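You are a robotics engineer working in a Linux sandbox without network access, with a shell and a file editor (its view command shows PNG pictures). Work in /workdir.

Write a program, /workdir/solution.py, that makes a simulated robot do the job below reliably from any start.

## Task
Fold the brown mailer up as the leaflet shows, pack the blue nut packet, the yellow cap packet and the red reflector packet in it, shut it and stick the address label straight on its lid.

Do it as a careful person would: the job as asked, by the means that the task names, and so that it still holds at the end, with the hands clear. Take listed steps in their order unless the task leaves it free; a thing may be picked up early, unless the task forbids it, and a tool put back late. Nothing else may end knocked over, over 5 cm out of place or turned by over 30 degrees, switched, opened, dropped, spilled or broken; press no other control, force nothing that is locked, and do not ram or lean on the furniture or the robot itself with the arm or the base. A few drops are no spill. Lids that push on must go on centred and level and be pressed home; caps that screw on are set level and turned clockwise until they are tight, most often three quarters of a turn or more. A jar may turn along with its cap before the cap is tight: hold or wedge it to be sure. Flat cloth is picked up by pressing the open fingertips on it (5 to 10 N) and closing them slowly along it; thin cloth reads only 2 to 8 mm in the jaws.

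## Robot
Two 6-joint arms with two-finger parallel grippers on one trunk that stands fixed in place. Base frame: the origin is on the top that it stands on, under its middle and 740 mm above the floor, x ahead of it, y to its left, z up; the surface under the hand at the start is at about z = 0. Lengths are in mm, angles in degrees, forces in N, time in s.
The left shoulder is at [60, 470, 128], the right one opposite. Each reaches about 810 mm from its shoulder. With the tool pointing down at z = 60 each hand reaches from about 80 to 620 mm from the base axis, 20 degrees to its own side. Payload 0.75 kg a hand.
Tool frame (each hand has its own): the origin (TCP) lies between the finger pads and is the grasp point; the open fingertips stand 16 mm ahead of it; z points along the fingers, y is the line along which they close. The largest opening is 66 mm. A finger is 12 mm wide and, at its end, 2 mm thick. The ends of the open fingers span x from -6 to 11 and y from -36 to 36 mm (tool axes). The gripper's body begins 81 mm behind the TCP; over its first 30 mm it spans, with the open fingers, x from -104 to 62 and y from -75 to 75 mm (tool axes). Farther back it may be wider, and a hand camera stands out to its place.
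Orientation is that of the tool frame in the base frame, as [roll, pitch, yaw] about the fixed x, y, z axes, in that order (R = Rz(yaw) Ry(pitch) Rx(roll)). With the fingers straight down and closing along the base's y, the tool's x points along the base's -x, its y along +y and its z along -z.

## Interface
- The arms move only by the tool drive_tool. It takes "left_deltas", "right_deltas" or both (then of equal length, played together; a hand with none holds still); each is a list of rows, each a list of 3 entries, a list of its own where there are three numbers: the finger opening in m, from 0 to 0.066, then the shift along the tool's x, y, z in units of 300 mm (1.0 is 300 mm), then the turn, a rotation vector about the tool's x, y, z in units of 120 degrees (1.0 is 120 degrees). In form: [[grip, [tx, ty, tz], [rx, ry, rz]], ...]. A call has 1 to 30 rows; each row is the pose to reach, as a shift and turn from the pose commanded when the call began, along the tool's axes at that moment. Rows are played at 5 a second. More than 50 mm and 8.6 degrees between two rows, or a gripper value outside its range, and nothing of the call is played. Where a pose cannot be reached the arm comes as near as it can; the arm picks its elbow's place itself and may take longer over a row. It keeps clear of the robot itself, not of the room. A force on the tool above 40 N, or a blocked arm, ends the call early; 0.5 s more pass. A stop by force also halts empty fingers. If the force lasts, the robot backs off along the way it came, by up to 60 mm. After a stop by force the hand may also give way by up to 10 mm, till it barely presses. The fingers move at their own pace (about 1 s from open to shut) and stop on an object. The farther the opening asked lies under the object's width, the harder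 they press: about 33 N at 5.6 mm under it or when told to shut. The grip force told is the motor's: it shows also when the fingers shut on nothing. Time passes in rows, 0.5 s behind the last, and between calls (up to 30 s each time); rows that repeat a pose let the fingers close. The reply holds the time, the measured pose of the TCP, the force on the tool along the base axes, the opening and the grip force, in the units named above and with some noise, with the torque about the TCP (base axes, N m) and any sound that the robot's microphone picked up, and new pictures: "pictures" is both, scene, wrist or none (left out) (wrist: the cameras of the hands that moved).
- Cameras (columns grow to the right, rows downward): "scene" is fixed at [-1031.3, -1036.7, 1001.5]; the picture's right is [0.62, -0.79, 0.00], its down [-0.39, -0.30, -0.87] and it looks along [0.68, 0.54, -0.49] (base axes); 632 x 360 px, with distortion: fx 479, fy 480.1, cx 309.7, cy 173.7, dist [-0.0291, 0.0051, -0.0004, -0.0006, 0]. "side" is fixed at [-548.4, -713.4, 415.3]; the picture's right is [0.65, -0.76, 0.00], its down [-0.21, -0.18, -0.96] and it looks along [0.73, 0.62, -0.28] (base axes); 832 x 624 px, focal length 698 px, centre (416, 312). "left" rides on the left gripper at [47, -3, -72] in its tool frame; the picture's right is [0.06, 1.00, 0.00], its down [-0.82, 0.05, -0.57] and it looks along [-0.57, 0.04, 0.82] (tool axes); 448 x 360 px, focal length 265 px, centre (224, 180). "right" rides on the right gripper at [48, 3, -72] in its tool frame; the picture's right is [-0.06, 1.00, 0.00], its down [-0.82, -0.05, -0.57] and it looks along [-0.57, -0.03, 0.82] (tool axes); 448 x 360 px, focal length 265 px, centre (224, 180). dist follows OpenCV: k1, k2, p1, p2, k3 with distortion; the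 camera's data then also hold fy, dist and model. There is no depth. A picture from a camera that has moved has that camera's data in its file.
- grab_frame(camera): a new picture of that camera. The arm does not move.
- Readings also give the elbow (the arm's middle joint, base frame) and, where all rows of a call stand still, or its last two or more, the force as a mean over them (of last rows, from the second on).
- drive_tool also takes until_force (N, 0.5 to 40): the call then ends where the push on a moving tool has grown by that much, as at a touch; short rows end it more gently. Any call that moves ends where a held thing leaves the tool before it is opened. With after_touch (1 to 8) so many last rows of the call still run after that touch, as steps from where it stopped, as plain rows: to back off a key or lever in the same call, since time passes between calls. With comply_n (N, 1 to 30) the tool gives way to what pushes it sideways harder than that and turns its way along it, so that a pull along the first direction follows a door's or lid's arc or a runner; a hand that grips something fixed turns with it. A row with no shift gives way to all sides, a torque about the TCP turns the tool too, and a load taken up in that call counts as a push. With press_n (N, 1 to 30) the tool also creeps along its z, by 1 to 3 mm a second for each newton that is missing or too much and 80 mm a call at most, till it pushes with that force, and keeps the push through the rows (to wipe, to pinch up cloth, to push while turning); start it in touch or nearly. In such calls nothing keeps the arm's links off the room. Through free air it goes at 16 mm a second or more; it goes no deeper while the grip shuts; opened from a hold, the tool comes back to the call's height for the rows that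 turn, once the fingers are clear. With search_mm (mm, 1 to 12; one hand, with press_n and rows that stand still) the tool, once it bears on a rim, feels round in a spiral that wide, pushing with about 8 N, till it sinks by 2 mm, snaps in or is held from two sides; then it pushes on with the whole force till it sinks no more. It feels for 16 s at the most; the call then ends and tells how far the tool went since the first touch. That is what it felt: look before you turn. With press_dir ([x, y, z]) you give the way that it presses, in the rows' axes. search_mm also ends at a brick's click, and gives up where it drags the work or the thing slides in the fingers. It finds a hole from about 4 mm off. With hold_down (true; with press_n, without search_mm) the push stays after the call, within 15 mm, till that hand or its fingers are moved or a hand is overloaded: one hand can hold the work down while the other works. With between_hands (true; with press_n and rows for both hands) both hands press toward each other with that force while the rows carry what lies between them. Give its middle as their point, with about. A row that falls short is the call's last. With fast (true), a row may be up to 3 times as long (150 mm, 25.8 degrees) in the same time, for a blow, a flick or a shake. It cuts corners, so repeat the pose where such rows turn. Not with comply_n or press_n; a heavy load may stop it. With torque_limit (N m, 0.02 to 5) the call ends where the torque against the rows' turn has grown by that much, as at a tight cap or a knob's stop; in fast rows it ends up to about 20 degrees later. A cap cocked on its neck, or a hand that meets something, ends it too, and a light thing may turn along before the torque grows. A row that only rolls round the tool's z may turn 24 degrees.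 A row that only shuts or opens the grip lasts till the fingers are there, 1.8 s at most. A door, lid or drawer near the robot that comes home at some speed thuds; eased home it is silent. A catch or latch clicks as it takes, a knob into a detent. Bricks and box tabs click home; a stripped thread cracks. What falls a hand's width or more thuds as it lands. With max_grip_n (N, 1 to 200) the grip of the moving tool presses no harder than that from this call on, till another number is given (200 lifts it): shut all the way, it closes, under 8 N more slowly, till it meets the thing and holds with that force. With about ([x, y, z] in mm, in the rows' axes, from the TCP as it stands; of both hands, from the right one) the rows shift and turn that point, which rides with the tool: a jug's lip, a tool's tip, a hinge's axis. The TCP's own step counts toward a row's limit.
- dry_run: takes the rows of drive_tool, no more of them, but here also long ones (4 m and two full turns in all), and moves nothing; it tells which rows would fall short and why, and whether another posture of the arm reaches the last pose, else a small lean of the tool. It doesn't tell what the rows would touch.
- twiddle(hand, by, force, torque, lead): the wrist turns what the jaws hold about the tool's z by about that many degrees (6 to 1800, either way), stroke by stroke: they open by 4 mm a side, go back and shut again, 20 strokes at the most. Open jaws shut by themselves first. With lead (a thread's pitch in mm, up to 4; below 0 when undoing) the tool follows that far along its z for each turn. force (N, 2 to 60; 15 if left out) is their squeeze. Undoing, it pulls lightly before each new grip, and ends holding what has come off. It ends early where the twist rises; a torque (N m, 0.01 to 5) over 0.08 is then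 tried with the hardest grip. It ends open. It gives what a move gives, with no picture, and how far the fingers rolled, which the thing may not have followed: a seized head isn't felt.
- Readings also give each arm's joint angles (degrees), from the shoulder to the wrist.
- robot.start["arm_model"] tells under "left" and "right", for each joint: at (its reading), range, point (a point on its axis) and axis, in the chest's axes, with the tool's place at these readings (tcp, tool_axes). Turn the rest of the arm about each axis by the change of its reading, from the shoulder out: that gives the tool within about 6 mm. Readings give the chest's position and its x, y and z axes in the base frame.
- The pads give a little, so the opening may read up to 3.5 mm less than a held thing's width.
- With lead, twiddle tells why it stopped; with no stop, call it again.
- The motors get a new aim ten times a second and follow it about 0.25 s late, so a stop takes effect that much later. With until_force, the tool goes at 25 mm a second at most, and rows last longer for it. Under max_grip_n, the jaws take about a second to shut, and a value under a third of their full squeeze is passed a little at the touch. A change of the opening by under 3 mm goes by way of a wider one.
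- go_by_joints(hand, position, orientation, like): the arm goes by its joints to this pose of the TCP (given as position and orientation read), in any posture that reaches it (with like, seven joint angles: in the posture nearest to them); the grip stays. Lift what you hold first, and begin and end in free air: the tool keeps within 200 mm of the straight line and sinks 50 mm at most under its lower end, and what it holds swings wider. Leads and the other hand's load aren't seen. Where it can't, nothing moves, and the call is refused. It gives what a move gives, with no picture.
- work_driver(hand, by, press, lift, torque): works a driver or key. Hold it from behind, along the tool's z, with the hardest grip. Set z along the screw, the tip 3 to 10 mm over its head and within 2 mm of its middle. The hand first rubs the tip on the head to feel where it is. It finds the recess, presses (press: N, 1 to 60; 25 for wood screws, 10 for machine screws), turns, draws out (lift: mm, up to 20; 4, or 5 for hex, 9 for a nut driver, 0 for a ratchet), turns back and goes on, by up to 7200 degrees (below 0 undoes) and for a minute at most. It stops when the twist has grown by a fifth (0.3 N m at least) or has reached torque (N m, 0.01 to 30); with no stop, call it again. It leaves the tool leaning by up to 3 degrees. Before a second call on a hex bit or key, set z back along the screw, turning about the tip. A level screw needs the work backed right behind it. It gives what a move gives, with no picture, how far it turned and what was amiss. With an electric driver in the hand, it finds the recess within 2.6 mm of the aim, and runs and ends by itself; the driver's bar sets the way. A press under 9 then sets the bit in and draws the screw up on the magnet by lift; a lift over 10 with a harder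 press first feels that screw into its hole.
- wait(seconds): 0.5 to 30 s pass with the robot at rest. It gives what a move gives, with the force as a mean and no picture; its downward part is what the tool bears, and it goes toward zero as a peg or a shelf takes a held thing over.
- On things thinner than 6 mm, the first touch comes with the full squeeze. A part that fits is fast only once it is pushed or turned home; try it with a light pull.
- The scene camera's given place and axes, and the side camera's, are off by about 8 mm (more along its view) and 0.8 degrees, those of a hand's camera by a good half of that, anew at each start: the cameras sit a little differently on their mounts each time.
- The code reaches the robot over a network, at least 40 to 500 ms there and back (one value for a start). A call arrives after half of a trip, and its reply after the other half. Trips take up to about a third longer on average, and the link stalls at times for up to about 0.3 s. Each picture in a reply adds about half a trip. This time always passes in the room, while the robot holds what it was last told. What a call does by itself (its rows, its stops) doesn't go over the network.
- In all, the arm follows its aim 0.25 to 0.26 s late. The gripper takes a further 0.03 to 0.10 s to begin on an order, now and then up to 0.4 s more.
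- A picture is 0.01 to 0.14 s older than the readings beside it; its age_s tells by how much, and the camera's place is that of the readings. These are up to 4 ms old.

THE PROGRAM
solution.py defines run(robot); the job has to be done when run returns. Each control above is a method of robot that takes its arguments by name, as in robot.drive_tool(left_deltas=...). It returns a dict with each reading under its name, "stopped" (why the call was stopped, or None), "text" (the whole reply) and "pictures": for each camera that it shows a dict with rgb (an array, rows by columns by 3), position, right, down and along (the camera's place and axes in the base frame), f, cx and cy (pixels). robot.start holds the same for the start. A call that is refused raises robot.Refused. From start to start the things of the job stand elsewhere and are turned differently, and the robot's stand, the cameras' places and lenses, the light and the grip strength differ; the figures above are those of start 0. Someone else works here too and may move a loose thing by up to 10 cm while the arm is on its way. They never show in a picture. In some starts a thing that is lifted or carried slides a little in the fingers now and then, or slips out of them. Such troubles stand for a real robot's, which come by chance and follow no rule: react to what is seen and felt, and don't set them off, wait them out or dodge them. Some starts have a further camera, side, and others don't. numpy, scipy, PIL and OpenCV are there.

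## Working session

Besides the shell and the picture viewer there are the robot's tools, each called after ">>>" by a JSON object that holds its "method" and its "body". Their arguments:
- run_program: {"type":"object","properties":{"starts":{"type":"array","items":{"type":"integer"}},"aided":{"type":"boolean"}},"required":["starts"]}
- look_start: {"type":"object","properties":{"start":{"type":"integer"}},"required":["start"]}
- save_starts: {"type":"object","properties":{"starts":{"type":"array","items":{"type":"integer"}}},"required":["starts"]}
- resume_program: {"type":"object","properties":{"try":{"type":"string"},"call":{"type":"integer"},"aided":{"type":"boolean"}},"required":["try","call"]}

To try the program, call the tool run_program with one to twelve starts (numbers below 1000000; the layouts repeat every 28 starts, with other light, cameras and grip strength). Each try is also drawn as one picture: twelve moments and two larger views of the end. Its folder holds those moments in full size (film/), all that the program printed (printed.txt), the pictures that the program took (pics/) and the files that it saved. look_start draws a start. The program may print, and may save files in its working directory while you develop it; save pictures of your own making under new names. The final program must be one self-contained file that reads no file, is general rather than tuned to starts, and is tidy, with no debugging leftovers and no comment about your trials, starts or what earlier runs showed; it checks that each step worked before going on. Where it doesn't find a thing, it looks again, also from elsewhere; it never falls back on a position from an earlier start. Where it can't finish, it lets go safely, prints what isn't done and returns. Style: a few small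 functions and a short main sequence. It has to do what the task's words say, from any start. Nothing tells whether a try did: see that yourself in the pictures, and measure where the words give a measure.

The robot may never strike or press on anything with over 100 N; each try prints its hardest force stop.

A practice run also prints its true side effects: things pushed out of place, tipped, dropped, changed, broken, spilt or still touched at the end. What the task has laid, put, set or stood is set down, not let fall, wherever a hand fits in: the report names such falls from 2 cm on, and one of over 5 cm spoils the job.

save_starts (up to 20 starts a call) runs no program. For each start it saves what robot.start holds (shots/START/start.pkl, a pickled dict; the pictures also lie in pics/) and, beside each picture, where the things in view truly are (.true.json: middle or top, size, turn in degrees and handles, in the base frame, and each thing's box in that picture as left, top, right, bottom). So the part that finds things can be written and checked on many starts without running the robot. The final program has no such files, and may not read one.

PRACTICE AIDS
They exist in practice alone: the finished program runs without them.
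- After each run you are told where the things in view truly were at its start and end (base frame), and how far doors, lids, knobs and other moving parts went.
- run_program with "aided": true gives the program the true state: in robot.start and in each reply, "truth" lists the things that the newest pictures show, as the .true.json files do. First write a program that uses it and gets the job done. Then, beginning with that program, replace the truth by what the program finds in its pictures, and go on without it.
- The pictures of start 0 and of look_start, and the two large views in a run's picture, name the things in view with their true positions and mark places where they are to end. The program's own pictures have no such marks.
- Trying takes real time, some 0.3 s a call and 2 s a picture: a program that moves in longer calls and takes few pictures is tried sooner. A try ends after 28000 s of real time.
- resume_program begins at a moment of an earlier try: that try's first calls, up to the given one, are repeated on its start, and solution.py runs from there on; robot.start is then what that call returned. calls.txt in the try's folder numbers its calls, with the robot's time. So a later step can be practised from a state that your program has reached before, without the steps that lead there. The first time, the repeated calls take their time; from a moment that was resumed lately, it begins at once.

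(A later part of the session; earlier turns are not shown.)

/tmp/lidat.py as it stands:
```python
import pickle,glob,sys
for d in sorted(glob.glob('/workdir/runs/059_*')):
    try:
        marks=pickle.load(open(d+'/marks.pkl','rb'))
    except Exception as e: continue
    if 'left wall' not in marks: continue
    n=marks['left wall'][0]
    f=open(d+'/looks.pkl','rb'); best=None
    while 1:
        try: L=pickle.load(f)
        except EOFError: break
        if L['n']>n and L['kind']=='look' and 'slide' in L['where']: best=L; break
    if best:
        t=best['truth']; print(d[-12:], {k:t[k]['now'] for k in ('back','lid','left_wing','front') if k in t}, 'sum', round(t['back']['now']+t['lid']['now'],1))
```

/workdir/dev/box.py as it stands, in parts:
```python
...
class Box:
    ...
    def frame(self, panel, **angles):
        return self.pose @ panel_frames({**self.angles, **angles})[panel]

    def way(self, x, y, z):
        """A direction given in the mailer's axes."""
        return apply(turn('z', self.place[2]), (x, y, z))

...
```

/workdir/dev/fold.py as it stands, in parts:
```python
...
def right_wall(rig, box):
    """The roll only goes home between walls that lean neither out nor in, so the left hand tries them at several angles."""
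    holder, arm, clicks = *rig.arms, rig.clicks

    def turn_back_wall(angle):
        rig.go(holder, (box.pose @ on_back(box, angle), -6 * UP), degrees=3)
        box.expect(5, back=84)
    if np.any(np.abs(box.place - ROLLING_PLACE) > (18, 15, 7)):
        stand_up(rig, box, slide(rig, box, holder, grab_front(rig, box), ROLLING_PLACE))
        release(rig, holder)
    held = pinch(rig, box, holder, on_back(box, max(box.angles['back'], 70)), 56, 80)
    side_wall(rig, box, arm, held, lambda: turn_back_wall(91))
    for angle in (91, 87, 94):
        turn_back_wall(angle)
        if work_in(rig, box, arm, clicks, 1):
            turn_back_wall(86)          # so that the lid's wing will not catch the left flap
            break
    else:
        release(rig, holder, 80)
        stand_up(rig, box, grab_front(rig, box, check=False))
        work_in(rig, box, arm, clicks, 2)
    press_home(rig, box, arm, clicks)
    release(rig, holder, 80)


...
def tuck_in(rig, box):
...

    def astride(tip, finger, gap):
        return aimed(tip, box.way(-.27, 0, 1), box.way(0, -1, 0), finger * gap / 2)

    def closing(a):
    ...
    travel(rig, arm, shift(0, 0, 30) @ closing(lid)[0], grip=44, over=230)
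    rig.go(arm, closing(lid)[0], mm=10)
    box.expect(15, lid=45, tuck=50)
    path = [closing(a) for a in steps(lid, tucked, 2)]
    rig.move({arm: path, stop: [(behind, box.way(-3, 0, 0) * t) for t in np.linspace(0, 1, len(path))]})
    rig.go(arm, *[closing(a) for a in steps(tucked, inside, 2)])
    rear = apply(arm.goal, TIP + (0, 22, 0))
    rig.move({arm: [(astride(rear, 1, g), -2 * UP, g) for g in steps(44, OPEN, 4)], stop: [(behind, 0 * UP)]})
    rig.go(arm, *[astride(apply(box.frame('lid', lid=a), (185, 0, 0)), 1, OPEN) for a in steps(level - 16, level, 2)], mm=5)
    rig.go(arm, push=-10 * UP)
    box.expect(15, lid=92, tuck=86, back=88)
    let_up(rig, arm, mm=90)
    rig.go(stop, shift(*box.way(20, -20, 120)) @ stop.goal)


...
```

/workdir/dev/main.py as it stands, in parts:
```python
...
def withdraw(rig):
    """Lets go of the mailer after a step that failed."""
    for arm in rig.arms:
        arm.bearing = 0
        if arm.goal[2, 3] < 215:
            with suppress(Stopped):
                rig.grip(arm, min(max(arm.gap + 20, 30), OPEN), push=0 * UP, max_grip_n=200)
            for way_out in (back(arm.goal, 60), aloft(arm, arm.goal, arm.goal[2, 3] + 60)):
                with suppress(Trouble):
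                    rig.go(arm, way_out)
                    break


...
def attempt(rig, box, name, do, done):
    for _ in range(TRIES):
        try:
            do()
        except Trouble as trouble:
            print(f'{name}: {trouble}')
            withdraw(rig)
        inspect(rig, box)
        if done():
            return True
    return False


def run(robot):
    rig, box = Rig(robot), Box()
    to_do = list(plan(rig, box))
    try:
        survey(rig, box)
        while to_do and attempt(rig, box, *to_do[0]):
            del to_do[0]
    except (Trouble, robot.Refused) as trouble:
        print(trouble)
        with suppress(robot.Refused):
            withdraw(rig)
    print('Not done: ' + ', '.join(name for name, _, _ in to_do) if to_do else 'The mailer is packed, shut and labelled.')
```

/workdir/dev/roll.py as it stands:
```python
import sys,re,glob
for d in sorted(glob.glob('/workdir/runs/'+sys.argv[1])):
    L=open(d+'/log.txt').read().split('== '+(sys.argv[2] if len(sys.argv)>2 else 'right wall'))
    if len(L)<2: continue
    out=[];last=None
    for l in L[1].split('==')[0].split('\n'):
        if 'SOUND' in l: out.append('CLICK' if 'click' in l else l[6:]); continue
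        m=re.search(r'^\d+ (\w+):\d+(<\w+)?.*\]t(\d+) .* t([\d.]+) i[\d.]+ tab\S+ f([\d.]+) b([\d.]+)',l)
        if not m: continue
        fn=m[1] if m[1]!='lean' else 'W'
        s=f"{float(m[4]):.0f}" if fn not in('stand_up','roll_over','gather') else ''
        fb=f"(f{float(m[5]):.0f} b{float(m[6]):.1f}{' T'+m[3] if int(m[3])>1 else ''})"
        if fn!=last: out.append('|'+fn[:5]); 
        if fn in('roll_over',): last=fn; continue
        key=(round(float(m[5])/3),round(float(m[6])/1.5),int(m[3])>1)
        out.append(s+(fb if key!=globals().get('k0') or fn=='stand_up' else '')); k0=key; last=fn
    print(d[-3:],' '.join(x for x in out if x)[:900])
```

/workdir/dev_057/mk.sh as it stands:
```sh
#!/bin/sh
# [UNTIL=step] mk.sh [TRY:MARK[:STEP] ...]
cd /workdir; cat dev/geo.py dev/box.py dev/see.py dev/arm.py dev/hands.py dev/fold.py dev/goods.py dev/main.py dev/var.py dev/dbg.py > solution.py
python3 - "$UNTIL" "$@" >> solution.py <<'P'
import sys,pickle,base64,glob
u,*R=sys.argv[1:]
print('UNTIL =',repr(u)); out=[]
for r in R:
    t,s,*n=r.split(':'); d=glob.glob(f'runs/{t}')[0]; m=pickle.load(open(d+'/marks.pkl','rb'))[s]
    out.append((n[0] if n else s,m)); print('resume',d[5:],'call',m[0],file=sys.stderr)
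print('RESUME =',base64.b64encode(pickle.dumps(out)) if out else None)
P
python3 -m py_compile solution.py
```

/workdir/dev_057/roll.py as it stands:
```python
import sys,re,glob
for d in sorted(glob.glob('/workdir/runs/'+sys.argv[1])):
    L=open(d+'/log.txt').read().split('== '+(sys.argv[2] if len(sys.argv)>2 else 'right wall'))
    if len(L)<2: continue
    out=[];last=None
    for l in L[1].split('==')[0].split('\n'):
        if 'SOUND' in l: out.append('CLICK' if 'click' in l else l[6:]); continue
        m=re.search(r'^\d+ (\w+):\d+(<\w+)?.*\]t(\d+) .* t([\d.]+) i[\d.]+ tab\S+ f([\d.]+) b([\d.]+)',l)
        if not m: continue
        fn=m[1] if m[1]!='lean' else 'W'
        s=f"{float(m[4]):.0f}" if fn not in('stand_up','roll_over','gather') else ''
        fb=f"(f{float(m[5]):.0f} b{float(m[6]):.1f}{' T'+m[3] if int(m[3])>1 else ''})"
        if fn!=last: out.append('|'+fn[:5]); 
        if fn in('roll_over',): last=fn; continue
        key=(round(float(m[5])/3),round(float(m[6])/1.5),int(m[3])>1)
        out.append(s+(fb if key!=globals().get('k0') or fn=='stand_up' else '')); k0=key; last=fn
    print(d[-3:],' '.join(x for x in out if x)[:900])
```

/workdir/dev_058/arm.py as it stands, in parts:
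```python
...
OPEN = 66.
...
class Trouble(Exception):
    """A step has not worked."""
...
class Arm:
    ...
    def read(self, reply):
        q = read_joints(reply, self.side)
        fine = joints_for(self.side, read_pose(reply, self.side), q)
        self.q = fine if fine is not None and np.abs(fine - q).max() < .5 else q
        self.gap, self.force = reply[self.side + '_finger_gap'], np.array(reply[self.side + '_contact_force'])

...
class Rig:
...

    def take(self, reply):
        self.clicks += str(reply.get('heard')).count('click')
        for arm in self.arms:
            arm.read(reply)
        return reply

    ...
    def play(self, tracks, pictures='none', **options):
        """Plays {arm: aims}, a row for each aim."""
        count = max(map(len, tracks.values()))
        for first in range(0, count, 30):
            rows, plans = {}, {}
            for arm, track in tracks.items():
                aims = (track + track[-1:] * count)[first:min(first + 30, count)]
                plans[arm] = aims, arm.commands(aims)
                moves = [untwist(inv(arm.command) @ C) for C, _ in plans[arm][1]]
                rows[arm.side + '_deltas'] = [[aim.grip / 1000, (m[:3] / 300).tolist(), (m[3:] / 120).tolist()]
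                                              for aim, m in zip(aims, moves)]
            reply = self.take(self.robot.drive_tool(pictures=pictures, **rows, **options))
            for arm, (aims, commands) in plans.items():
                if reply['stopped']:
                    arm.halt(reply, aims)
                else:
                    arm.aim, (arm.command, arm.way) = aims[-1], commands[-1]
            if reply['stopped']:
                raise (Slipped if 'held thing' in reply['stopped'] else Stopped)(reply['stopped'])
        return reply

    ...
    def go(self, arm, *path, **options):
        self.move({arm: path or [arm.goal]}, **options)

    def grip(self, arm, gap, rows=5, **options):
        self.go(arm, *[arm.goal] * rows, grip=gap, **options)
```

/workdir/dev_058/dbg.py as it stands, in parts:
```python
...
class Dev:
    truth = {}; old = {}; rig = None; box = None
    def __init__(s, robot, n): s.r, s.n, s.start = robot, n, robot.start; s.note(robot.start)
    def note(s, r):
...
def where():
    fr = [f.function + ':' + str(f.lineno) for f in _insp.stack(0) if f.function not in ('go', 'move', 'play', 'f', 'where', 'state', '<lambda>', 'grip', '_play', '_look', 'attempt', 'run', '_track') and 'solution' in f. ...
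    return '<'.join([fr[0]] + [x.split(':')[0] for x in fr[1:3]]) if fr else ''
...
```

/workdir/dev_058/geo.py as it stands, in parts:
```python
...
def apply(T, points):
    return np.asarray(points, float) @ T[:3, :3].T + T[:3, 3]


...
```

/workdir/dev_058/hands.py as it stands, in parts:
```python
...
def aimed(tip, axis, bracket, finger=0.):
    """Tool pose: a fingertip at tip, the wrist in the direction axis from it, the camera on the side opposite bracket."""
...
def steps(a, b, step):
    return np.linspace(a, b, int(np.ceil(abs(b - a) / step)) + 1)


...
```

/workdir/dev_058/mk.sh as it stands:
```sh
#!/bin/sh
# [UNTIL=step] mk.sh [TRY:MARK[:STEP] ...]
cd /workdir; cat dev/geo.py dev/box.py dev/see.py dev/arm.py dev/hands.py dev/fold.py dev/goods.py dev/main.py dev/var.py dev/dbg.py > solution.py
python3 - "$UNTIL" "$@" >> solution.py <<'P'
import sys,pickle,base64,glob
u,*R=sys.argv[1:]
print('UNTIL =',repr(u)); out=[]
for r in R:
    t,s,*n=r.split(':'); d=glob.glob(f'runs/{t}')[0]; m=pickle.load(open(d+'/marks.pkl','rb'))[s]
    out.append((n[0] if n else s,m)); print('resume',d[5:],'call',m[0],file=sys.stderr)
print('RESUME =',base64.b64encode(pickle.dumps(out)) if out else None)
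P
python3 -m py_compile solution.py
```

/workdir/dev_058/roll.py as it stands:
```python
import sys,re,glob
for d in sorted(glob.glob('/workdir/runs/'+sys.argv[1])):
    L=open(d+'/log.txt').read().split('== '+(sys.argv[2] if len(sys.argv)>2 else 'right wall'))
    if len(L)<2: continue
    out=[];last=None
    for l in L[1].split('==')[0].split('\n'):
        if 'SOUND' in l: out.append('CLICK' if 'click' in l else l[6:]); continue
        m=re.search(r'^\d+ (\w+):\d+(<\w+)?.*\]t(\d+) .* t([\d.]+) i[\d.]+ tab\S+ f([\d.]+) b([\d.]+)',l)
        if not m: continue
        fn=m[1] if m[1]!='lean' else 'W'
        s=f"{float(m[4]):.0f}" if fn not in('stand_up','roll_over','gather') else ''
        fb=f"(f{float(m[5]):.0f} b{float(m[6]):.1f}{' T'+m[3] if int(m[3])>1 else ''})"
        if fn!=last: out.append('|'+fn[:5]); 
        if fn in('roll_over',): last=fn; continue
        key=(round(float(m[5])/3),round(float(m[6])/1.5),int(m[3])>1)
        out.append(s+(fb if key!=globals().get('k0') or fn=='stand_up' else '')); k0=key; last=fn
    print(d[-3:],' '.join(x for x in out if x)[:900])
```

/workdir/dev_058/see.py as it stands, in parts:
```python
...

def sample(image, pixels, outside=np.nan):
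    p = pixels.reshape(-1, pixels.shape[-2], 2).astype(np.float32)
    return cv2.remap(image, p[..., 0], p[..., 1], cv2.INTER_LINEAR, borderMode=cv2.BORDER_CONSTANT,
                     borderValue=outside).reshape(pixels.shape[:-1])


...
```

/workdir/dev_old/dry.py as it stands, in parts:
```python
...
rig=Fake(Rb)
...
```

```bash
cd /workdir; sed -i "s/05\[678\]_\*/059_*/" /tmp/lidat.py; python3 /tmp/lidat.py; python3 dev/roll.py '059_*' | cut -c1-200; python3 dev/roll.py '059_*' 'left wall' | cut -c1-200; grep -h "FOLLOW.*take_packet" runs/059_*/log.txt | awk '{print $5}' | sort -n | head -8 | tr '\n' ' '; grep -c "FOLLOW.*take_packet" runs/059_*/log.txt
```

```text
059_start137 {'back': 87.1, 'lid': 3.7, 'left_wing': 0.3, 'front': 85.7} sum 90.8
059_start141 {'back': 86.1, 'lid': 2.9, 'left_wing': 0.1, 'front': 85.8} sum 89.0
059_start143 {'back': 86.2, 'lid': 3.3, 'left_wing': 0.2, 'front': 85.8} sum 89.5
059_start148 {'back': 85.8, 'lid': 4.1, 'left_wing': 0.2, 'front': 84.2} sum 89.9
059_start149 {'back': 88.0, 'lid': 3.8, 'left_wing': 0.2, 'front': 84.1} sum 91.8
059_start150 {'back': 85.7, 'lid': 2.5, 'left_wing': 0.4, 'front': 83.4} sum 88.2
059_start151 {'back': 86.3, 'lid': 3.3, 'left_wing': 0.2, 'front': 83.7} sum 89.6
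059_start152 {'back': 86.4, 'lid': 3.8, 'left_wing': 0.2, 'front': 86.2} sum 90.2
137 |roll_ |close 78(f85 b91.0) 90 96 98 97(f85 b90.6) |W 73 64 70 70 70 80(f86 b90.3) CLICK 80 81 81 |press 81(f86 b86.9)
141 |roll_ |close 75(f86 b88.9) 90 95 97 98(f86 b89.4) |W 76 62 70 70 70 CLICK 80 80 81 81 |press 81(f86 b86.1)
143 |roll_ |close 73(f85 b90.1) 84 92 94 98 |W 97 96 96 80 68 CLICK 81 82 83 83 83 84(f86 b90.0) 85 |press 85(f86 b86.1)
148 |roll_ |close 70(f84 b90.1) 82 91 95 95 |W 78 63 CLICK 81 83 83 83 83 84 84 |press 83(f84 b85.9)
149 |roll_ |close 72(f83 b90.7) 83 90 92 92 |W 72 60 70 70 69 77 CLICK 80 81 81 |press 80(f84 b88.0 T2)
150 |roll_ |close 70(f82 b89.9) 79 86 89 89 |W 73 61 77 CLICK 80 80 80 80 81 81 |press 80(f82 b85.8)
151 |roll_ |close 69(f82 b91.0) 82 88 91 90 |W 71 66 70 70 70 70 CLICK 80(f84 b91.3) 81 81 |press 81(f84 b86.3)
152 |roll_ |close 78(f86 b90.7) 94(f86 b90.8) 97 98 98(f86 b90.6) |W 72 58 CLICK 83 84 84 84 84 85 85 |press 85(f86 b86.5)
137 |roll_ |close 82(f86 b87.1) 97 98 97 97 |W 74 61 68 69 CLICK 80 80 80 81 81 |press 81
141 |roll_ |close 1(f86 b86.1) 1 1 1 1 |W 1 1 1 1 1 1 CLICK 1 1 1 |press 1
143 |roll_ |close 84 98 98 98 98 |W 79 64 66 70 70 70 CLICK 81 82 82 |press 82
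148 |roll_ |close 80(f84 b85.8) 92 93 93 93 |W 71 58 60 CLICK 81 81 81 81 81 81 |press 80
149 |roll_ |close 83(f84 b88.0) 91 93 94 91 |W 72 65 68 70 70 76 CLICK 80 81 81 |press 81
150 |roll_ |close 78(f83 b85.7) 87 89 89 89 |W 72 59 61 CLICK 81 81 81 81 82 82 |press 80
151 |roll_ |close 84(f84 b86.3) 77 79 85 85 |W 70 58 60 CLICK 81 81 81 81 82 82 |press 81
152 |roll_ |close 83(f86 b86.4) 98 98 98 97 |W 72 60 64 CLICK 81 81 81 81 82 82 |press 82
0 1.0 1.0 1.0 1.0 1.0 1.0 1.0 runs/059_start137/log.txt:6
runs/059_start141/log.txt:6
runs/059_start143/log.txt:6
runs/059_start148/log.txt:8
runs/059_start149/log.txt:8
runs/059_start150/log.txt:6
runs/059_start151/log.txt:6
runs/059_start152/log.txt:6
```

```bash
cd /workdir; for d in runs/058_* runs/059_*; do echo -n "${d: -3} "; grep "^[0-9]* tuck_in" $d/log.txt | sed -n '5,7p' | sed 's/R\[.*g=0.0//; s/^[0-9]* tuck_in:[0-9]*<shut t=[0-9]* //; s/box=\[\([0-9]*\)[^]]*\]t[0-9]*/\1/; s/ g=[0-9.]*//' | tr '\n' '|'; echo; done | cut -c1-230; grep -v "LOOK" runs/059_start150/log.txt | sed -n '30,185p' | awk '{print $2}' | sed 's/:[0-9]*//g' | uniq -c | awk '{printf "%s×%s ", $2, $1}' | cut -c1-2500
```

```text
136 235 L[-31 3 66] e[1 -1 -0] F[1 -2 1]  lid=79 tuck=96|229 L[-37 4 54] e[4 1 0] F[2 1 4] lid=92 tuck=87|229 L[-37 4 53] e[4 1 -1] F[0 -1 15] |
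137 230 L[-24 -2 65] e[3 0 -2] F[2 -3 1]  lid=79 tuck=96|227 L[-37 -1 53] e[1 0 -1] F[0 -1 4] lid=91 tuck=88|227 L[-37 -1 51] e[1 1 -2] F[-1 -1 13] lid=93|
138 230 L[-26 2 68] e[2 -1 1] F[2 -2 2]  lid=77 tuck=96|226 L[-35 3 54] e[3 1 1] F[0 0 6] lid=90 tuck=89|225 L[-34 3 50] e[3 2 -3] F[2 1 7] lid=93 tuck=86|
139 237 L[-29 4 67] e[0 1 0] F[2 -5 2]  lid=77 tuck=96|233 L[-37 5 55] e[2 3 2] F[1 -2 4] lid=89 tuck=89|233 L[-38 5 51] e[1 3 -2] F[2 -2 7] lid=93 tuck=86|
140 239 L[-32 -1 65] e[1 0 -1] F[1 -3 0]  Lwing=89 lid=79 Rwing=89 tuck=95|236 L[-41 0 54] e[2 1 0] F[0 1 4] lid=90 tuck=89|236 L[-42 -1 51] e[2 1 -2] F[1 -2 8] lid=93 tuck=87|
141 236 L[-30 0 68] e[3 -1 1] F[3 -4 2]  lid=75 tuck=98|229 L[-35 0 55] e[5 1 1] F[0 0 4] Lwing=89 lid=89 tuck=90|229 L[-36 1 51] e[3 1 -2] F[1 -1 9] lid=92 tuck=87|
142 238 L[-28 3 65] e[2 1 -2] F[2 -4 3]  lid=79 tuck=96|234 L[-38 3 53] e[2 2 -0] F[0 0 4] lid=91 tuck=88|234 L[-38 4 51] e[2 2 -3] F[1 -1 9] lid=93 tuck=86|
143 236 L[-32 3 65] e[2 1 -2] F[2 -4 2]  lid=80 tuck=97|232 L[-41 3 52] e[3 2 -1] F[1 0 3] lid=92 tuck=88|232 L[-41 3 51] e[3 2 -2] F[2 -2 11] tuck=86|
144 238 L[-29 3 66] e[3 1 -1] F[2 -4 4]  lid=79 tuck=98|233 L[-38 3 54] e[3 2 0] F[1 0 4] lid=91 tuck=89|233 L[-38 3 52] e[3 2 -2] F[1 1 10] tuck=87|
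145 228 L[-21 4 66] e[2 0 -1] F[2 -6 4]  lid=79 tuck=95|225 L[-32 5 55] e[2 2 2] F[0 1 4] lid=90 tuck=89|225 L[-33 5 50] e[1 2 -3] F[0 -2 9] lid=94 tuck=86|
146 238 L[-30 -2 66] e[3 0 -1] F[1 -4 5]  Lwing=89 lid=76 tuck=97|229 L[-35 -2 53] e[3 2 -1] F[1 1 5] lid=91 tuck=89|229 L[-35 -2 51] e[3 2 -2] F[1 0 14] |
147 233 L[-27 3 66] e[3 0 -1] F[1 -3 1]  lid=78 tuck=96|231 L[-40 4 55] e[1 1 2] F[0 0 4] lid=89 tuck=90|230 L[-41 5 51] e[0 3 -2] F[0 2 9] lid=92 tuck=87|
137 229 L[-19 -5 66] e[3 -2 -1] F[2 -4 4]  lid=79 tuck=94|224 L[-26 -4 54] e[5 1 0] F[1 0 4] lid=92 tuck=86|224 L[-27 -3 51] e[4 1 -3] F[1 0 12] lid=95 tuck=84|
141 235 L[-26 2 67] e[1 -1 0] F[1 -4 4]  lid=79 tuck=94|229 L[-32 1 57] e[3 0 4] F[1 -1 4] lid=89 tuck=88|229 L[-34 3 51] e[1 1 -2] F[0 -2 3] lid=96 tuck=83|
143 237 L[-26 1 66] e[3 -1 -1] F[2 -4 3]  lid=82 tuck=92|235 L[-37 1 55] e[3 0 1] F[0 -1 4] lid=94 tuck=85|235 L[-38 2 52] e[3 0 -2] F[2 -4 10] lid=97 tuck=82|
148 232 L[-25 -2 67] e[1 -1 0] F[2 -4 4]  tuck=92|223 L[-28 -1 61] e[3 1 8] F[0 5 21] lid=86 tuck=90|223 L[-28 -2 61] e[3 1 8] F[0 5 28] |
149 228 L[-20 -3 69] e[4 -1 2] F[2 -2 3]  lid=74 tuck=97|217 L[-22 -3 63] e[4 0 10] F[-2 7 22] lid=81 tuck=94|217 L[-22 -3 63] e[4 0 10] F[1 4 24] |
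150 230 L[-22 3 66] e[2 -1 -0] F[2 -4 3]  lid=79 tuck=91|223 L[-26 3 58] e[4 1 5] F[0 4 15] lid=88 Rwing=89 tuck=88|223 L[-27 4 57] e[4 1 4] F[1 4 21] |
151 234 L[-19 4 68] e[1 0 2] F[2 -4 4]  lid=81 tuck=90|228 L[-22 4 60] e[5 1 6] F[1 2 15] lid=90 tuck=86|228 L[-22 4 60] e[5 1 6] F[2 2 22] |
152 234 L[-23 -1 67] e[1 -2 1] F[1 -3 2]  lid=79 tuck=94|228 L[-27 -1 63] e[5 0 10] F[-1 8 23] lid=84 tuck=92|228 L[-27 0 63] e[5 0 10] F[0 5 27] |
travel<press<drag×1 press<drag<front_wall×2 drag<front_wall×1 let_up<drag<front_wall×1 travel<watch<drag×1 watch<drag<front_wall×1 travel<press<drag×1 press<drag<front_wall×2 travel<press<drag×1 press<drag<front_wall×2 drag<front_wall×1 let_up<drag<front_wall×1 travel<watch<drag×1 watch<drag<front_wall×1 travel<press<drag×1 press<drag<front_wall×2 travel<press<drag×1 press<drag<front_wall×2 drag<front_wall×1 let_up<drag<front_wall×1 travel<watch<drag×1 watch<drag<front_wall×1 travel<press<drag×1 press<drag<front_wall×2 bear<press<drag×1 travel<press<drag×1 press<drag<front_wall×2 drag<front_wall×1 let_up<drag<front_wall×1 travel<watch<drag×1 watch<drag<front_wall×1 travel<approach<prise×1 lever<prise<front_wall×2 bear<lever<prise×3 lever<prise<front_wall×1 bear<lever<prise×1 lever<prise<front_wall×1 bear<lever<prise×1 lever<prise<front_wall×3 travel<approach<prise×1 lever<prise<front_wall×2 bear<lever<prise×1 lever<prise<front_wall×1 bear<lever<prise×1 lever<prise<front_wall×3 travel<approach<prise×1 lever<prise<front_wall×2 bear<lever<prise×1 lever<prise<front_wall×1 bear<lever<prise×1 lever<prise<front_wall×3 travel<approach<prise×1 lever<prise<front_wall×2 bear<lever<prise×2 lever<prise<front_wall×2 bear<lever<prise×1 lever<prise<front_wall×2 bear<lever<prise×1 lever<prise<front_wall×3 travel<pinch<front_wall×1 pinch<front_wall×2 138×1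 front_wall×1 withdraw×2 travel<watch<inspect×1 watch<inspect×1 travel<press<drag×1 press<drag<front_wall×2 travel<press<drag×1 press<drag<front_wall×2 drag<front_wall×1 let_up<drag<front_wall×1 travel<watch<drag×1 watch<drag<front_wall×1 travel<approach<prise×1 lever<prise<front_wall×2 bear<lever<prise×1 lever<prise<front_wall×2 bear<lever<prise×1 lever<prise<front_wall×1 bear<lever<prise×1 lever<prise<front_wall×1 bear<lever<prise×1 lever<prise<front_wall×3 travel<pinch<front_wall×1 pinch<front_wall×2 front_wall×6 release<front_wall×1 travel<watch<inspect×1 watch<inspect×1 back×1 travel<approach<prise×1 lever<prise<back_wall×3 bear<lever<prise×1 lever<prise<back_wall×1 bear<lever<prise×1 lever<prise<back_wall×1 bear<lever<prise×1 lever<prise<back_wall×4 travel<press<back_wall×1 press<back_wall×2 bear<press<back_wall×2 travel<pinch<back_wall×1 pinch<back_wall×2 back_wall×2 release<back_wall×1 let_up<back_wall×1 travel<watch<inspect×1 watch<inspect×1 
```

```bash
cd /workdir; python3 - <<'E'
p='dev/fold.py'; s=open(p).read()
s=s.replace('''    def astride(tip, finger, gap):
        return aimed(tip, box.way(-.27, 0, 1), box.way(0, -1, 0), finger * gap / 2)
''','''    def astride(tip, finger, gap, slant=-.27):
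        return aimed(tip, box.way(slant, 0, 1), box.way(0, -1, 0), finger * gap / 2)

    def pressing(a):
        """The hand comes upright, so that its other finger stays above the front wall."""
        return astride(apply(box.frame('lid', lid=a), (190, 0, 0)), 1, OPEN, np.interp(level - a, (0, 16), (.03, -.27)))
''')
s=s.replace('''    rig.go(arm, *[astride(apply(box.frame('lid', lid=a), (185, 0, 0)), 1, OPEN) for a in steps(level - 16, level, 2)], mm=5)
''','''    rig.go(arm, *[pressing(a) for a in steps(level - 16, level, 2)], mm=5)
''')
s=s.replace("turn_back_wall(86) ","turn_back_wall(88) ")
open(p,'w').write(s)
E
sh dev/mk.sh && python3 dev/dry.py 0,5,17 tuck_in 2>&1 | grep -v "[lr]own=-[0-9@]*$" | tail -12 | cut -c1-200; sed -n '418,424p' runs/059_start152/calls.txt | cut -c1-400; cat dev/geo.py; cat dev/dry.py
```

```text
calls 377 sim s 843 pics 101
418 1088.1 s drive_tool
419 1089.9 s drive_tool
420 1091.1 s drive_tool
421 1096.4 s drive_tool
422 1100.0 s drive_tool
423 1101.6 s drive_tool
424 1106.3 s drive_tool
import copy
import re
from contextlib import suppress
from typing import NamedTuple

import cv2
import numpy as np
from scipy.optimize import least_squares
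from scipy.spatial.transform import Rotation

# ---------------------------------------------------------------- geometry (mm, degrees)

AXES = {'x': (1., 0., 0.), 'y': (0., 1., 0.), 'z': (0., 0., 1.)}


def unit(v):
    v = np.asarray(v, float)
    return v / np.linalg.norm(v)


def turn(axis, degrees, about=(0, 0, 0)):
    """The 4x4 transform that turns about an axis through a point."""
    T = np.eye(4)
    T[:3, :3] = cv2.Rodrigues(unit(AXES[axis] if isinstance(axis, str) else axis) * np.radians(degrees))[0]
    T[:3, 3] = about - T[:3, :3] @ about
    return T


def shift(x, y, z):
    T = np.eye(4)
    T[:3, 3] = x, y, z
    return T


def twist(v):
    """The transform of three shifts and a rotation vector."""
    T = shift(*v[:3])
    T[:3, :3] = cv2.Rodrigues(np.radians(v[3:6]))[0]
    return T


def untwist(T):
    return np.r_[T[:3, 3], np.degrees(Rotation.from_matrix(T[:3, :3]).as_rotvec())]


def inv(T):
    return np.linalg.inv(T)


def apply(T, points):
    return np.asarray(points, float) @ T[:3, :3].T + T[:3, 3]


def planar(x, y, yaw):
    return shift(x, y, 0) @ turn('z', yaw)


def apart(A, B):
    return np.linalg.norm(A[:3, 3] - B[:3, 3])


def blend(A, B, share):
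    T = A @ twist(np.r_[0, 0, 0, untwist(inv(A) @ B)[3:] * share])
    T[:3, 3] = A[:3, 3] + (B[:3, 3] - A[:3, 3]) * share
    return T


# ---------------------------------------------------------------- the arms

SHOULDER = {'left': (60, 470, 127.9), 'right': (60, -470, 127.9)}
UPPER_ARM, ELBOW_OFFSET, FOREARM, HAND = 300., 59.55, 300., 199.75
JOINT_LOW = np.array([-175, -104, 2, -175, -105, -175])
JOINT_HIGH = np.array([175, 70, 178, 175, 126, 175])


def links(side, q):
    """The frames of the six joints and, last, of the tool."""
    steps = (shift(*SHOULDER[side]) @ turn('z', q[0]), turn('y', q[1]),
             shift(ELBOW_OFFSET, 0, UPPER_ARM) @ turn('y', q[2]), turn('z', q[3]),
             shift(0, 0, FOREARM) @ turn('y', q[4]), turn('z', q[5]), shift(0, 0, HAND))
    frames = [steps[0]]
    for step in steps[1:]:
        frames.append(frames[-1] @ step)
    return frames


def forward(side, q):
    return links(side, q)[-1]


def joints_for(side, T, near=None):
    """The joint angles that put the tool at T, or None where it is out of reach."""
    w = T[:3, 3] - HAND * T[:3, 2] - SHOULDER[side]
    upper, dist = np.hypot(UPPER_ARM, ELBOW_OFFSET), np.linalg.norm(w)
    cos = (dist ** 2 - upper ** 2 - FOREARM ** 2) / (2 * upper * FOREARM)
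    if abs(cos) >= 1:
        return None
    bend, slant = np.arccos(cos), np.arctan2(ELBOW_OFFSET, UPPER_ARM)
    lean = np.arctan2(np.hypot(w[0], w[1]), w[2]) - np.arctan2(FOREARM * np.sin(bend), upper + FOREARM * cos)
    q = np.degrees([np.arctan2(w[1], w[0]), lean - slant, bend + slant])
    M = (turn('z', q[0]) @ turn('y', q[1] + q[2]))[:3, :3].T @ T[:3, :3]
    a, b, c = np.degrees([np.arctan2(M[1, 2], M[0, 2]), np.arccos(np.clip(M[2, 2], -1, 1)),
                          np.arctan2(M[2, 1], -M[2, 0])])
    options = [np.r_[q, a, b, c], np.r_[q, a % 360 - 180, -b, c % 360 - 180]]
    q = options[0] if near is None else min(options, key=lambda o: np.abs(o - near).sum())
    return q if np.all(q > JOINT_LOW) and np.all(q < JOINT_HIGH) else None


def read_joints(reply, side):
    q = np.delete(reply[side + '_joint angles'], 2)
    return q * (-1, 1, 1, -1, 1, -1) if side == 'left' else q


def read_pose(reply, side):
    T = shift(*reply[side + '_position'])
    T[:3, :3] = Rotation.from_euler('xyz', reply[side + '_orientation'], degrees=True).as_matrix()
    return T


def camera_pose(picture):
    T = shift(*picture['position'])
    T[:3, :3] = Rotation.from_matrix(np.array([picture['right'], picture['down'], picture['along']]).T).as_matrix()
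    return T
"""dry.py LAYOUTS [function filters]: runs the steps without physics; reports reach and collisions per call."""
import sys,pickle,inspect,json,glob,os
sys.path.insert(0,'/workdir/dev'); os.makedirs('/tmp/dry',exist_ok=True); os.chdir('/tmp/dry')
import numpy as np, chk, types
S=types.ModuleType('S'); src=open('/workdir/solution.py').read(); src=src[:src.index('# ======== dev')]; exec(compile(src,'solution.py','exec'),S.__dict__)
FILT=[a for a in sys.argv[2:]]; seen={}
class Fake(S.Rig):
    def play(s,tracks,**o):
        s.capped=o.get('max_grip_n',8 if s.capped else 200)<100
        fr=[f for f in inspect.stack(0) if f.filename=='solution.py' and f.function not in('go','move','run','grip','<lambda>')]
        on=not FILT or any(f.function in FILT for f in fr)
        worst={}; qs={a.side:[] for a in tracks}
        for i in range(max(map(len,tracks.values()))):
            for a,t in tracks.items():
                aim=t[min(i,len(t)-1)]; q=S.joints_for(a.side,aim.pose,a.q)
                if q is None: worst[a.side+' UNREACH']=0
                else:
                    if np.abs(q-a.q).max()>25: worst[a.side+' JUMP']=-int(np.abs(q-a.q).max())
                    a.q=q; qs[a.side].append(q)
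                a.aim=aim; a.gap=43 if any(f.function=="pack" for f in fr) and aim.grip<5 else max(aim.grip,3)+(17 if s.capped and aim.grip<60 else 0); a.force=-aim.push
            if on and (i%2==0 or i==len(t)-1):
                out,_=chk.check({a.side:(a.goal,a.gap) for a in s.arms},near={a.side:a.q for a in s.arms},lim=8)
                if s.panels:
                    bp=chk.box_parts(s.box.pose,s.box.angles)
                    for a in tracks: out.update(chk.near_pairs(chk.hand_parts(a.goal,a.gap)[0],bp,5,a.side[0].upper()+':'))
                for k,v in out.items(): worst[k]=min(v,worst.get(k,99))
        s.rows+=i+3.5; s.calls+=1
        if any(f.function=='work_in' for f in fr): s.clicks+=1
        for side,q in qs.items():
            if q:
                q=np.array(q)
                for k,v in (('q5lo',np.abs(q[:,4]).min()-18),('q46',165-np.abs(q[:,[3,5]]).max()),('q5hi',120-q[:,4].max()),('q3lo',q[:,2].min()-34),('q3hi',170-q[:,2].max()),('own',min(np.hypot(*(S.links(side,k)[4][:2,3]-S.SHOULDER[side][:2])) for k in q)-200)):
                    if v<0: worst[side[0]+k]=int(v)
        if on:
            key='<'.join(f'{f.function}:{f.lineno}' for f in fr[:3])
            for k,v in worst.items():
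                d=seen.setdefault(key,{}); d[k]=min(d.get(k,(99,)),(v,s.n))
    carry=None; capped=False; panels=False; rows=0; calls=0
    def move(s,paths,grip=None,push=None,mm=30,degrees=6,free=False,**o):
        s.panels=any(f.function in("travel","pack") for f in inspect.stack(0)[:4]); return super().move(paths,grip,push,mm,degrees,False,**o)
    def views(s,*a): s.pics+=len(a); return [None]*len(a)
    def scene(s): pass
    pics=0
def look(rig,box,*a): rig.pics+=len(a or rig.arms); return True
S.look=look; S.calibrate=lambda *a:0; S.support=lambda *a:(99,1)
for n in (range(28) if sys.argv[1]=='all' else map(int,sys.argv[1].split(','))):
    class Rb: start=pickle.load(open(f'/workdir/shots/{n}/start.pkl','rb'))
    T={t['name']:t for f in glob.glob(f'/workdir/shots/{n}/pics/*.true.json') for t in json.load(open(f))['things']}; m=T['brown mailer']
    chk.place_world(T)
    def search(box,*a): box.place[:]=*m['centre'][:2],(m['yaw']+180)%180-90; return 1
    S.search=search; S.TRUTH=T; S.__dict__['print']=print
    if os.path.exists('/workdir/dev/dryx.py'): exec(open('/workdir/dev/dryx.py').read())
    rig=Fake(Rb); rig.n=n; rig.box=box=S.Box()
    try:
        S.survey(rig,box)
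        for name,do,done in S.plan(rig,box):
            if name==os.environ.get('UNTIL'): break
            do(); S.inspect(rig,box)
    except S.Trouble as t: print(n,'TROUBLE',t,[f'{f.function}:{f.lineno}' for f in inspect.trace(0)][-4:])
for k,d in seen.items(): print(k,' '.join(f'{a}={v}'+(f'@{n}' if sys.argv[1]!='0' else '') for a,(v,n) in d.items()))
print('calls',rig.calls,'sim s',round(rig.rows*.2),'pics',rig.pics)
```

```bash
cd /workdir; python3 - <<'E'
p='dev/arm.py'; s=open(p).read()
s=s.replace('''            reply = self.take(self.robot.drive_tool(pictures=pictures, **rows, **options))
''','''            reply = self.drive(pictures=pictures, **rows, **options)
''')
s=s.replace('''    def take(self, reply):
        self.clicks''','''    def drive(self, **arguments):
        try:
            reply = self.robot.drive_tool(**arguments)
        except self.robot.Refused as refusal:
            raise Trouble(refusal) from refusal
        self.clicks''')
open(p,'w').write(s)
p='dev/main.py'; s=open(p).read()
s=s.replace('''    except (Trouble, robot.Refused) as trouble:
        print(trouble)
        with suppress(robot.Refused):
            withdraw(rig)
''','''    except Trouble as trouble:
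        print(trouble)
        withdraw(rig)
''')
s=s.replace('''            with suppress(Stopped):
                rig.grip(arm, min(''','''            with suppress(Trouble):
                rig.grip(arm, min(''')
open(p,'w').write(s)
p='dev/geo.py'; s=open(p).read()
s=s.replace('from scipy.optimize import least_squares\n','')
open(p,'w').write(s)
p='dev/dbg.py'; s=open(p).read()
s=s.replace("s.r, s.n, s.start = robot, n, robot.start;","s.r, s.n, s.start, s.Refused = robot, n, robot.start, robot.Refused;").replace("('go', 'move', 'play', 'f',","('go', 'move', 'play', 'drive', 'f',")
open(p,'w').write(s)
E
grep -n "\.take(" dev/*.py; cat dev/{geo,box,see,arm,hands,fold,goods,main}.py > solution.py; python3 -m py_compile solution.py; python3 -m pyflakes solution.py 2>&1 | head; python3 - <<'E'
import ast,re,collections
src=open('/workdir/solution.py').read(); t=ast.parse(src)
names=collections.Counter(re.findall(r'\w+',src))
for n in ast.walk(t):
    if isinstance(n,(ast.FunctionDef,ast.ClassDef)) and names[n.name]<2: print('unused def',n.name)
    if isinstance(n,ast.FunctionDef):
        used={x.id for x in ast.walk(n) if isinstance(x,ast.Name) and isinstance(x.ctx,ast.Load)}
        for a in n.args.args:
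            if a.arg not in used and a.arg not in('self','_'): print('unused arg',n.name,a.arg)
        for x in ast.walk(n):
            if isinstance(x,ast.Name) and isinstance(x.ctx,ast.Store) and x.id not in used and x.id!='_': print('unused var',n.name,x.id)
for n in t.body:
    if isinstance(n,ast.Assign):
        for x in ast.walk(n.targets[0]):
            if isinstance(x,ast.Name) and names[x.id]<2: print('unused const',x.id)
    if isinstance(n,(ast.Import,ast.ImportFrom)):
        for a in n.names:
            if names[a.asname or a.name]<2: print('unused import',a.name)
print(len(src.split('\n')),'lines; longest',max(map(len,src.split('\n'))))
print(re.findall(r'\n\n\n\n',src).__len__())
E
grep -n "#" solution.py | cut -c1-170
```

```text
python3.13: No module named pyflakes
unused var likely_places row
unused var likely_places row
unused def on_level
1757 lines; longest 150
0
10:# ---------------------------------------------------------------- geometry (mm, degrees)
67:# ---------------------------------------------------------------- the arms
124:# ---------------------------------------------------------------- the mailer
125:# Its frame lies on the table under the middle of the base; x runs to the lid, y to the left.
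191:# ---------------------------------------------------------------- seeing
565:# ---------------------------------------------------------------- moving the arms
569:TIP = np.array([3.4, 0, 16.3])          # the middle of the shut fingertips, in the tool frame
571:REACH = 599.                            # from the shoulder to the wrist
573:STIFFNESS = np.array([200., 340, 320, 60, 120, 40])     # N m a radian
772:# ---------------------------------------------------------------- ways to use a hand
775:CLEAR = 260.            # above the open lid
869:# ---------------------------------------------------------------- keeping an eye on the mailer
932:# ---------------------------------------------------------------- folding
934:ROLLING_PLACE = (213, 165, 0)           # where both hands reach the right wall
1110:# For each small flap the strokes that fold it: (its angle, the hand's lean outward, its lean inward, its roll, its lift).
1205:# The stages of closing a roll: the hand's tilt, its opening, and the height of the fingertip behind the wall.
1316:            turn_back_wall(88)          # so that the lid's wing will not catch the left flap
1459:# ---------------------------------------------------------------- packing and labelling
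1461:LABEL_SPOT = np.array([2, -18, LID_LEVEL])      # as the leaflet shows
1510:        aside = packet.pose[:2, 1] @ (-.09, -.11)          # the hand leans away from the robot's post and from the label
1688:# ---------------------------------------------------------------- the job
```

```bash
cd /workdir; python3 - <<'E'
p='dev/see.py'; s=open(p).read()
a=s.index("\n    def on_level"); b=s.index("\n\ndef sample")
s=s[:a]+s[b:]; open(p,'w').write(s)
E
sed -n '42,56p' dev/see.py; grep -n on_level dev/*.py | head -3; sh dev/mk.sh && python3 dev/dry.py 0 tuck_in | tail -2; cat dev/{geo,box,see,arm,hands,fold,goods,main}.py > solution.py; python3 -m py_compile solution.py; tail -32 solution.py; cp solution.py final_060.py
```

```text
            cv2.fillConvexPoly(mask, cv2.convexHull(self.project(apply(inv(self.arm.camera), points)).astype(np.int32)), 0)
        return mask

    @property
    def pose(self):
        return self.arm.true(self.q) @ self.arm.camera if self.arm else self.given

    def project(self, points):
        """Pixels of points given in the camera's frame."""
        return points[..., :2] / np.maximum(points[..., 2:], 1.) * self.f + self.centre

    def pixels(self, points):
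        return self.project(apply(inv(self.pose), points))


calls 377 sim s 839 pics 101
        ('red packet', lambda: pack(rig, box, red, 0), lambda: packed(box, red, 0)),
        ('right wing', lambda: wing(rig, box, right), bent(78, 'right_wing')),
        ('left wing', lambda: wing(rig, box, left), bent(78, 'left_wing')),
        ('tuck flap', lambda: tuck(rig, box), lambda: box.angles['tuck'] > 44 and box.angles['lid'] > 15),
        ('lid', lambda: shut(rig, box), bent(84, 'lid')),
        ('label', lambda: stick_label(rig, box, label), lambda: labelled(box, label)))


def attempt(rig, box, name, do, done):
    for _ in range(TRIES):
        try:
            do()
        except Trouble as trouble:
            print(f'{name}: {trouble}')
            withdraw(rig)
        inspect(rig, box)
        if done():
            return True
    return False


def run(robot):
    rig, box = Rig(robot), Box()
    to_do = list(plan(rig, box))
    try:
        survey(rig, box)
        while to_do and attempt(rig, box, *to_do[0]):
            del to_do[0]
    except Trouble as trouble:
        print(trouble)
        withdraw(rig)
    print('Not done: ' + ', '.join(name for name, _, _ in to_do) if to_do else 'The mailer is packed, shut and labelled.')
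```

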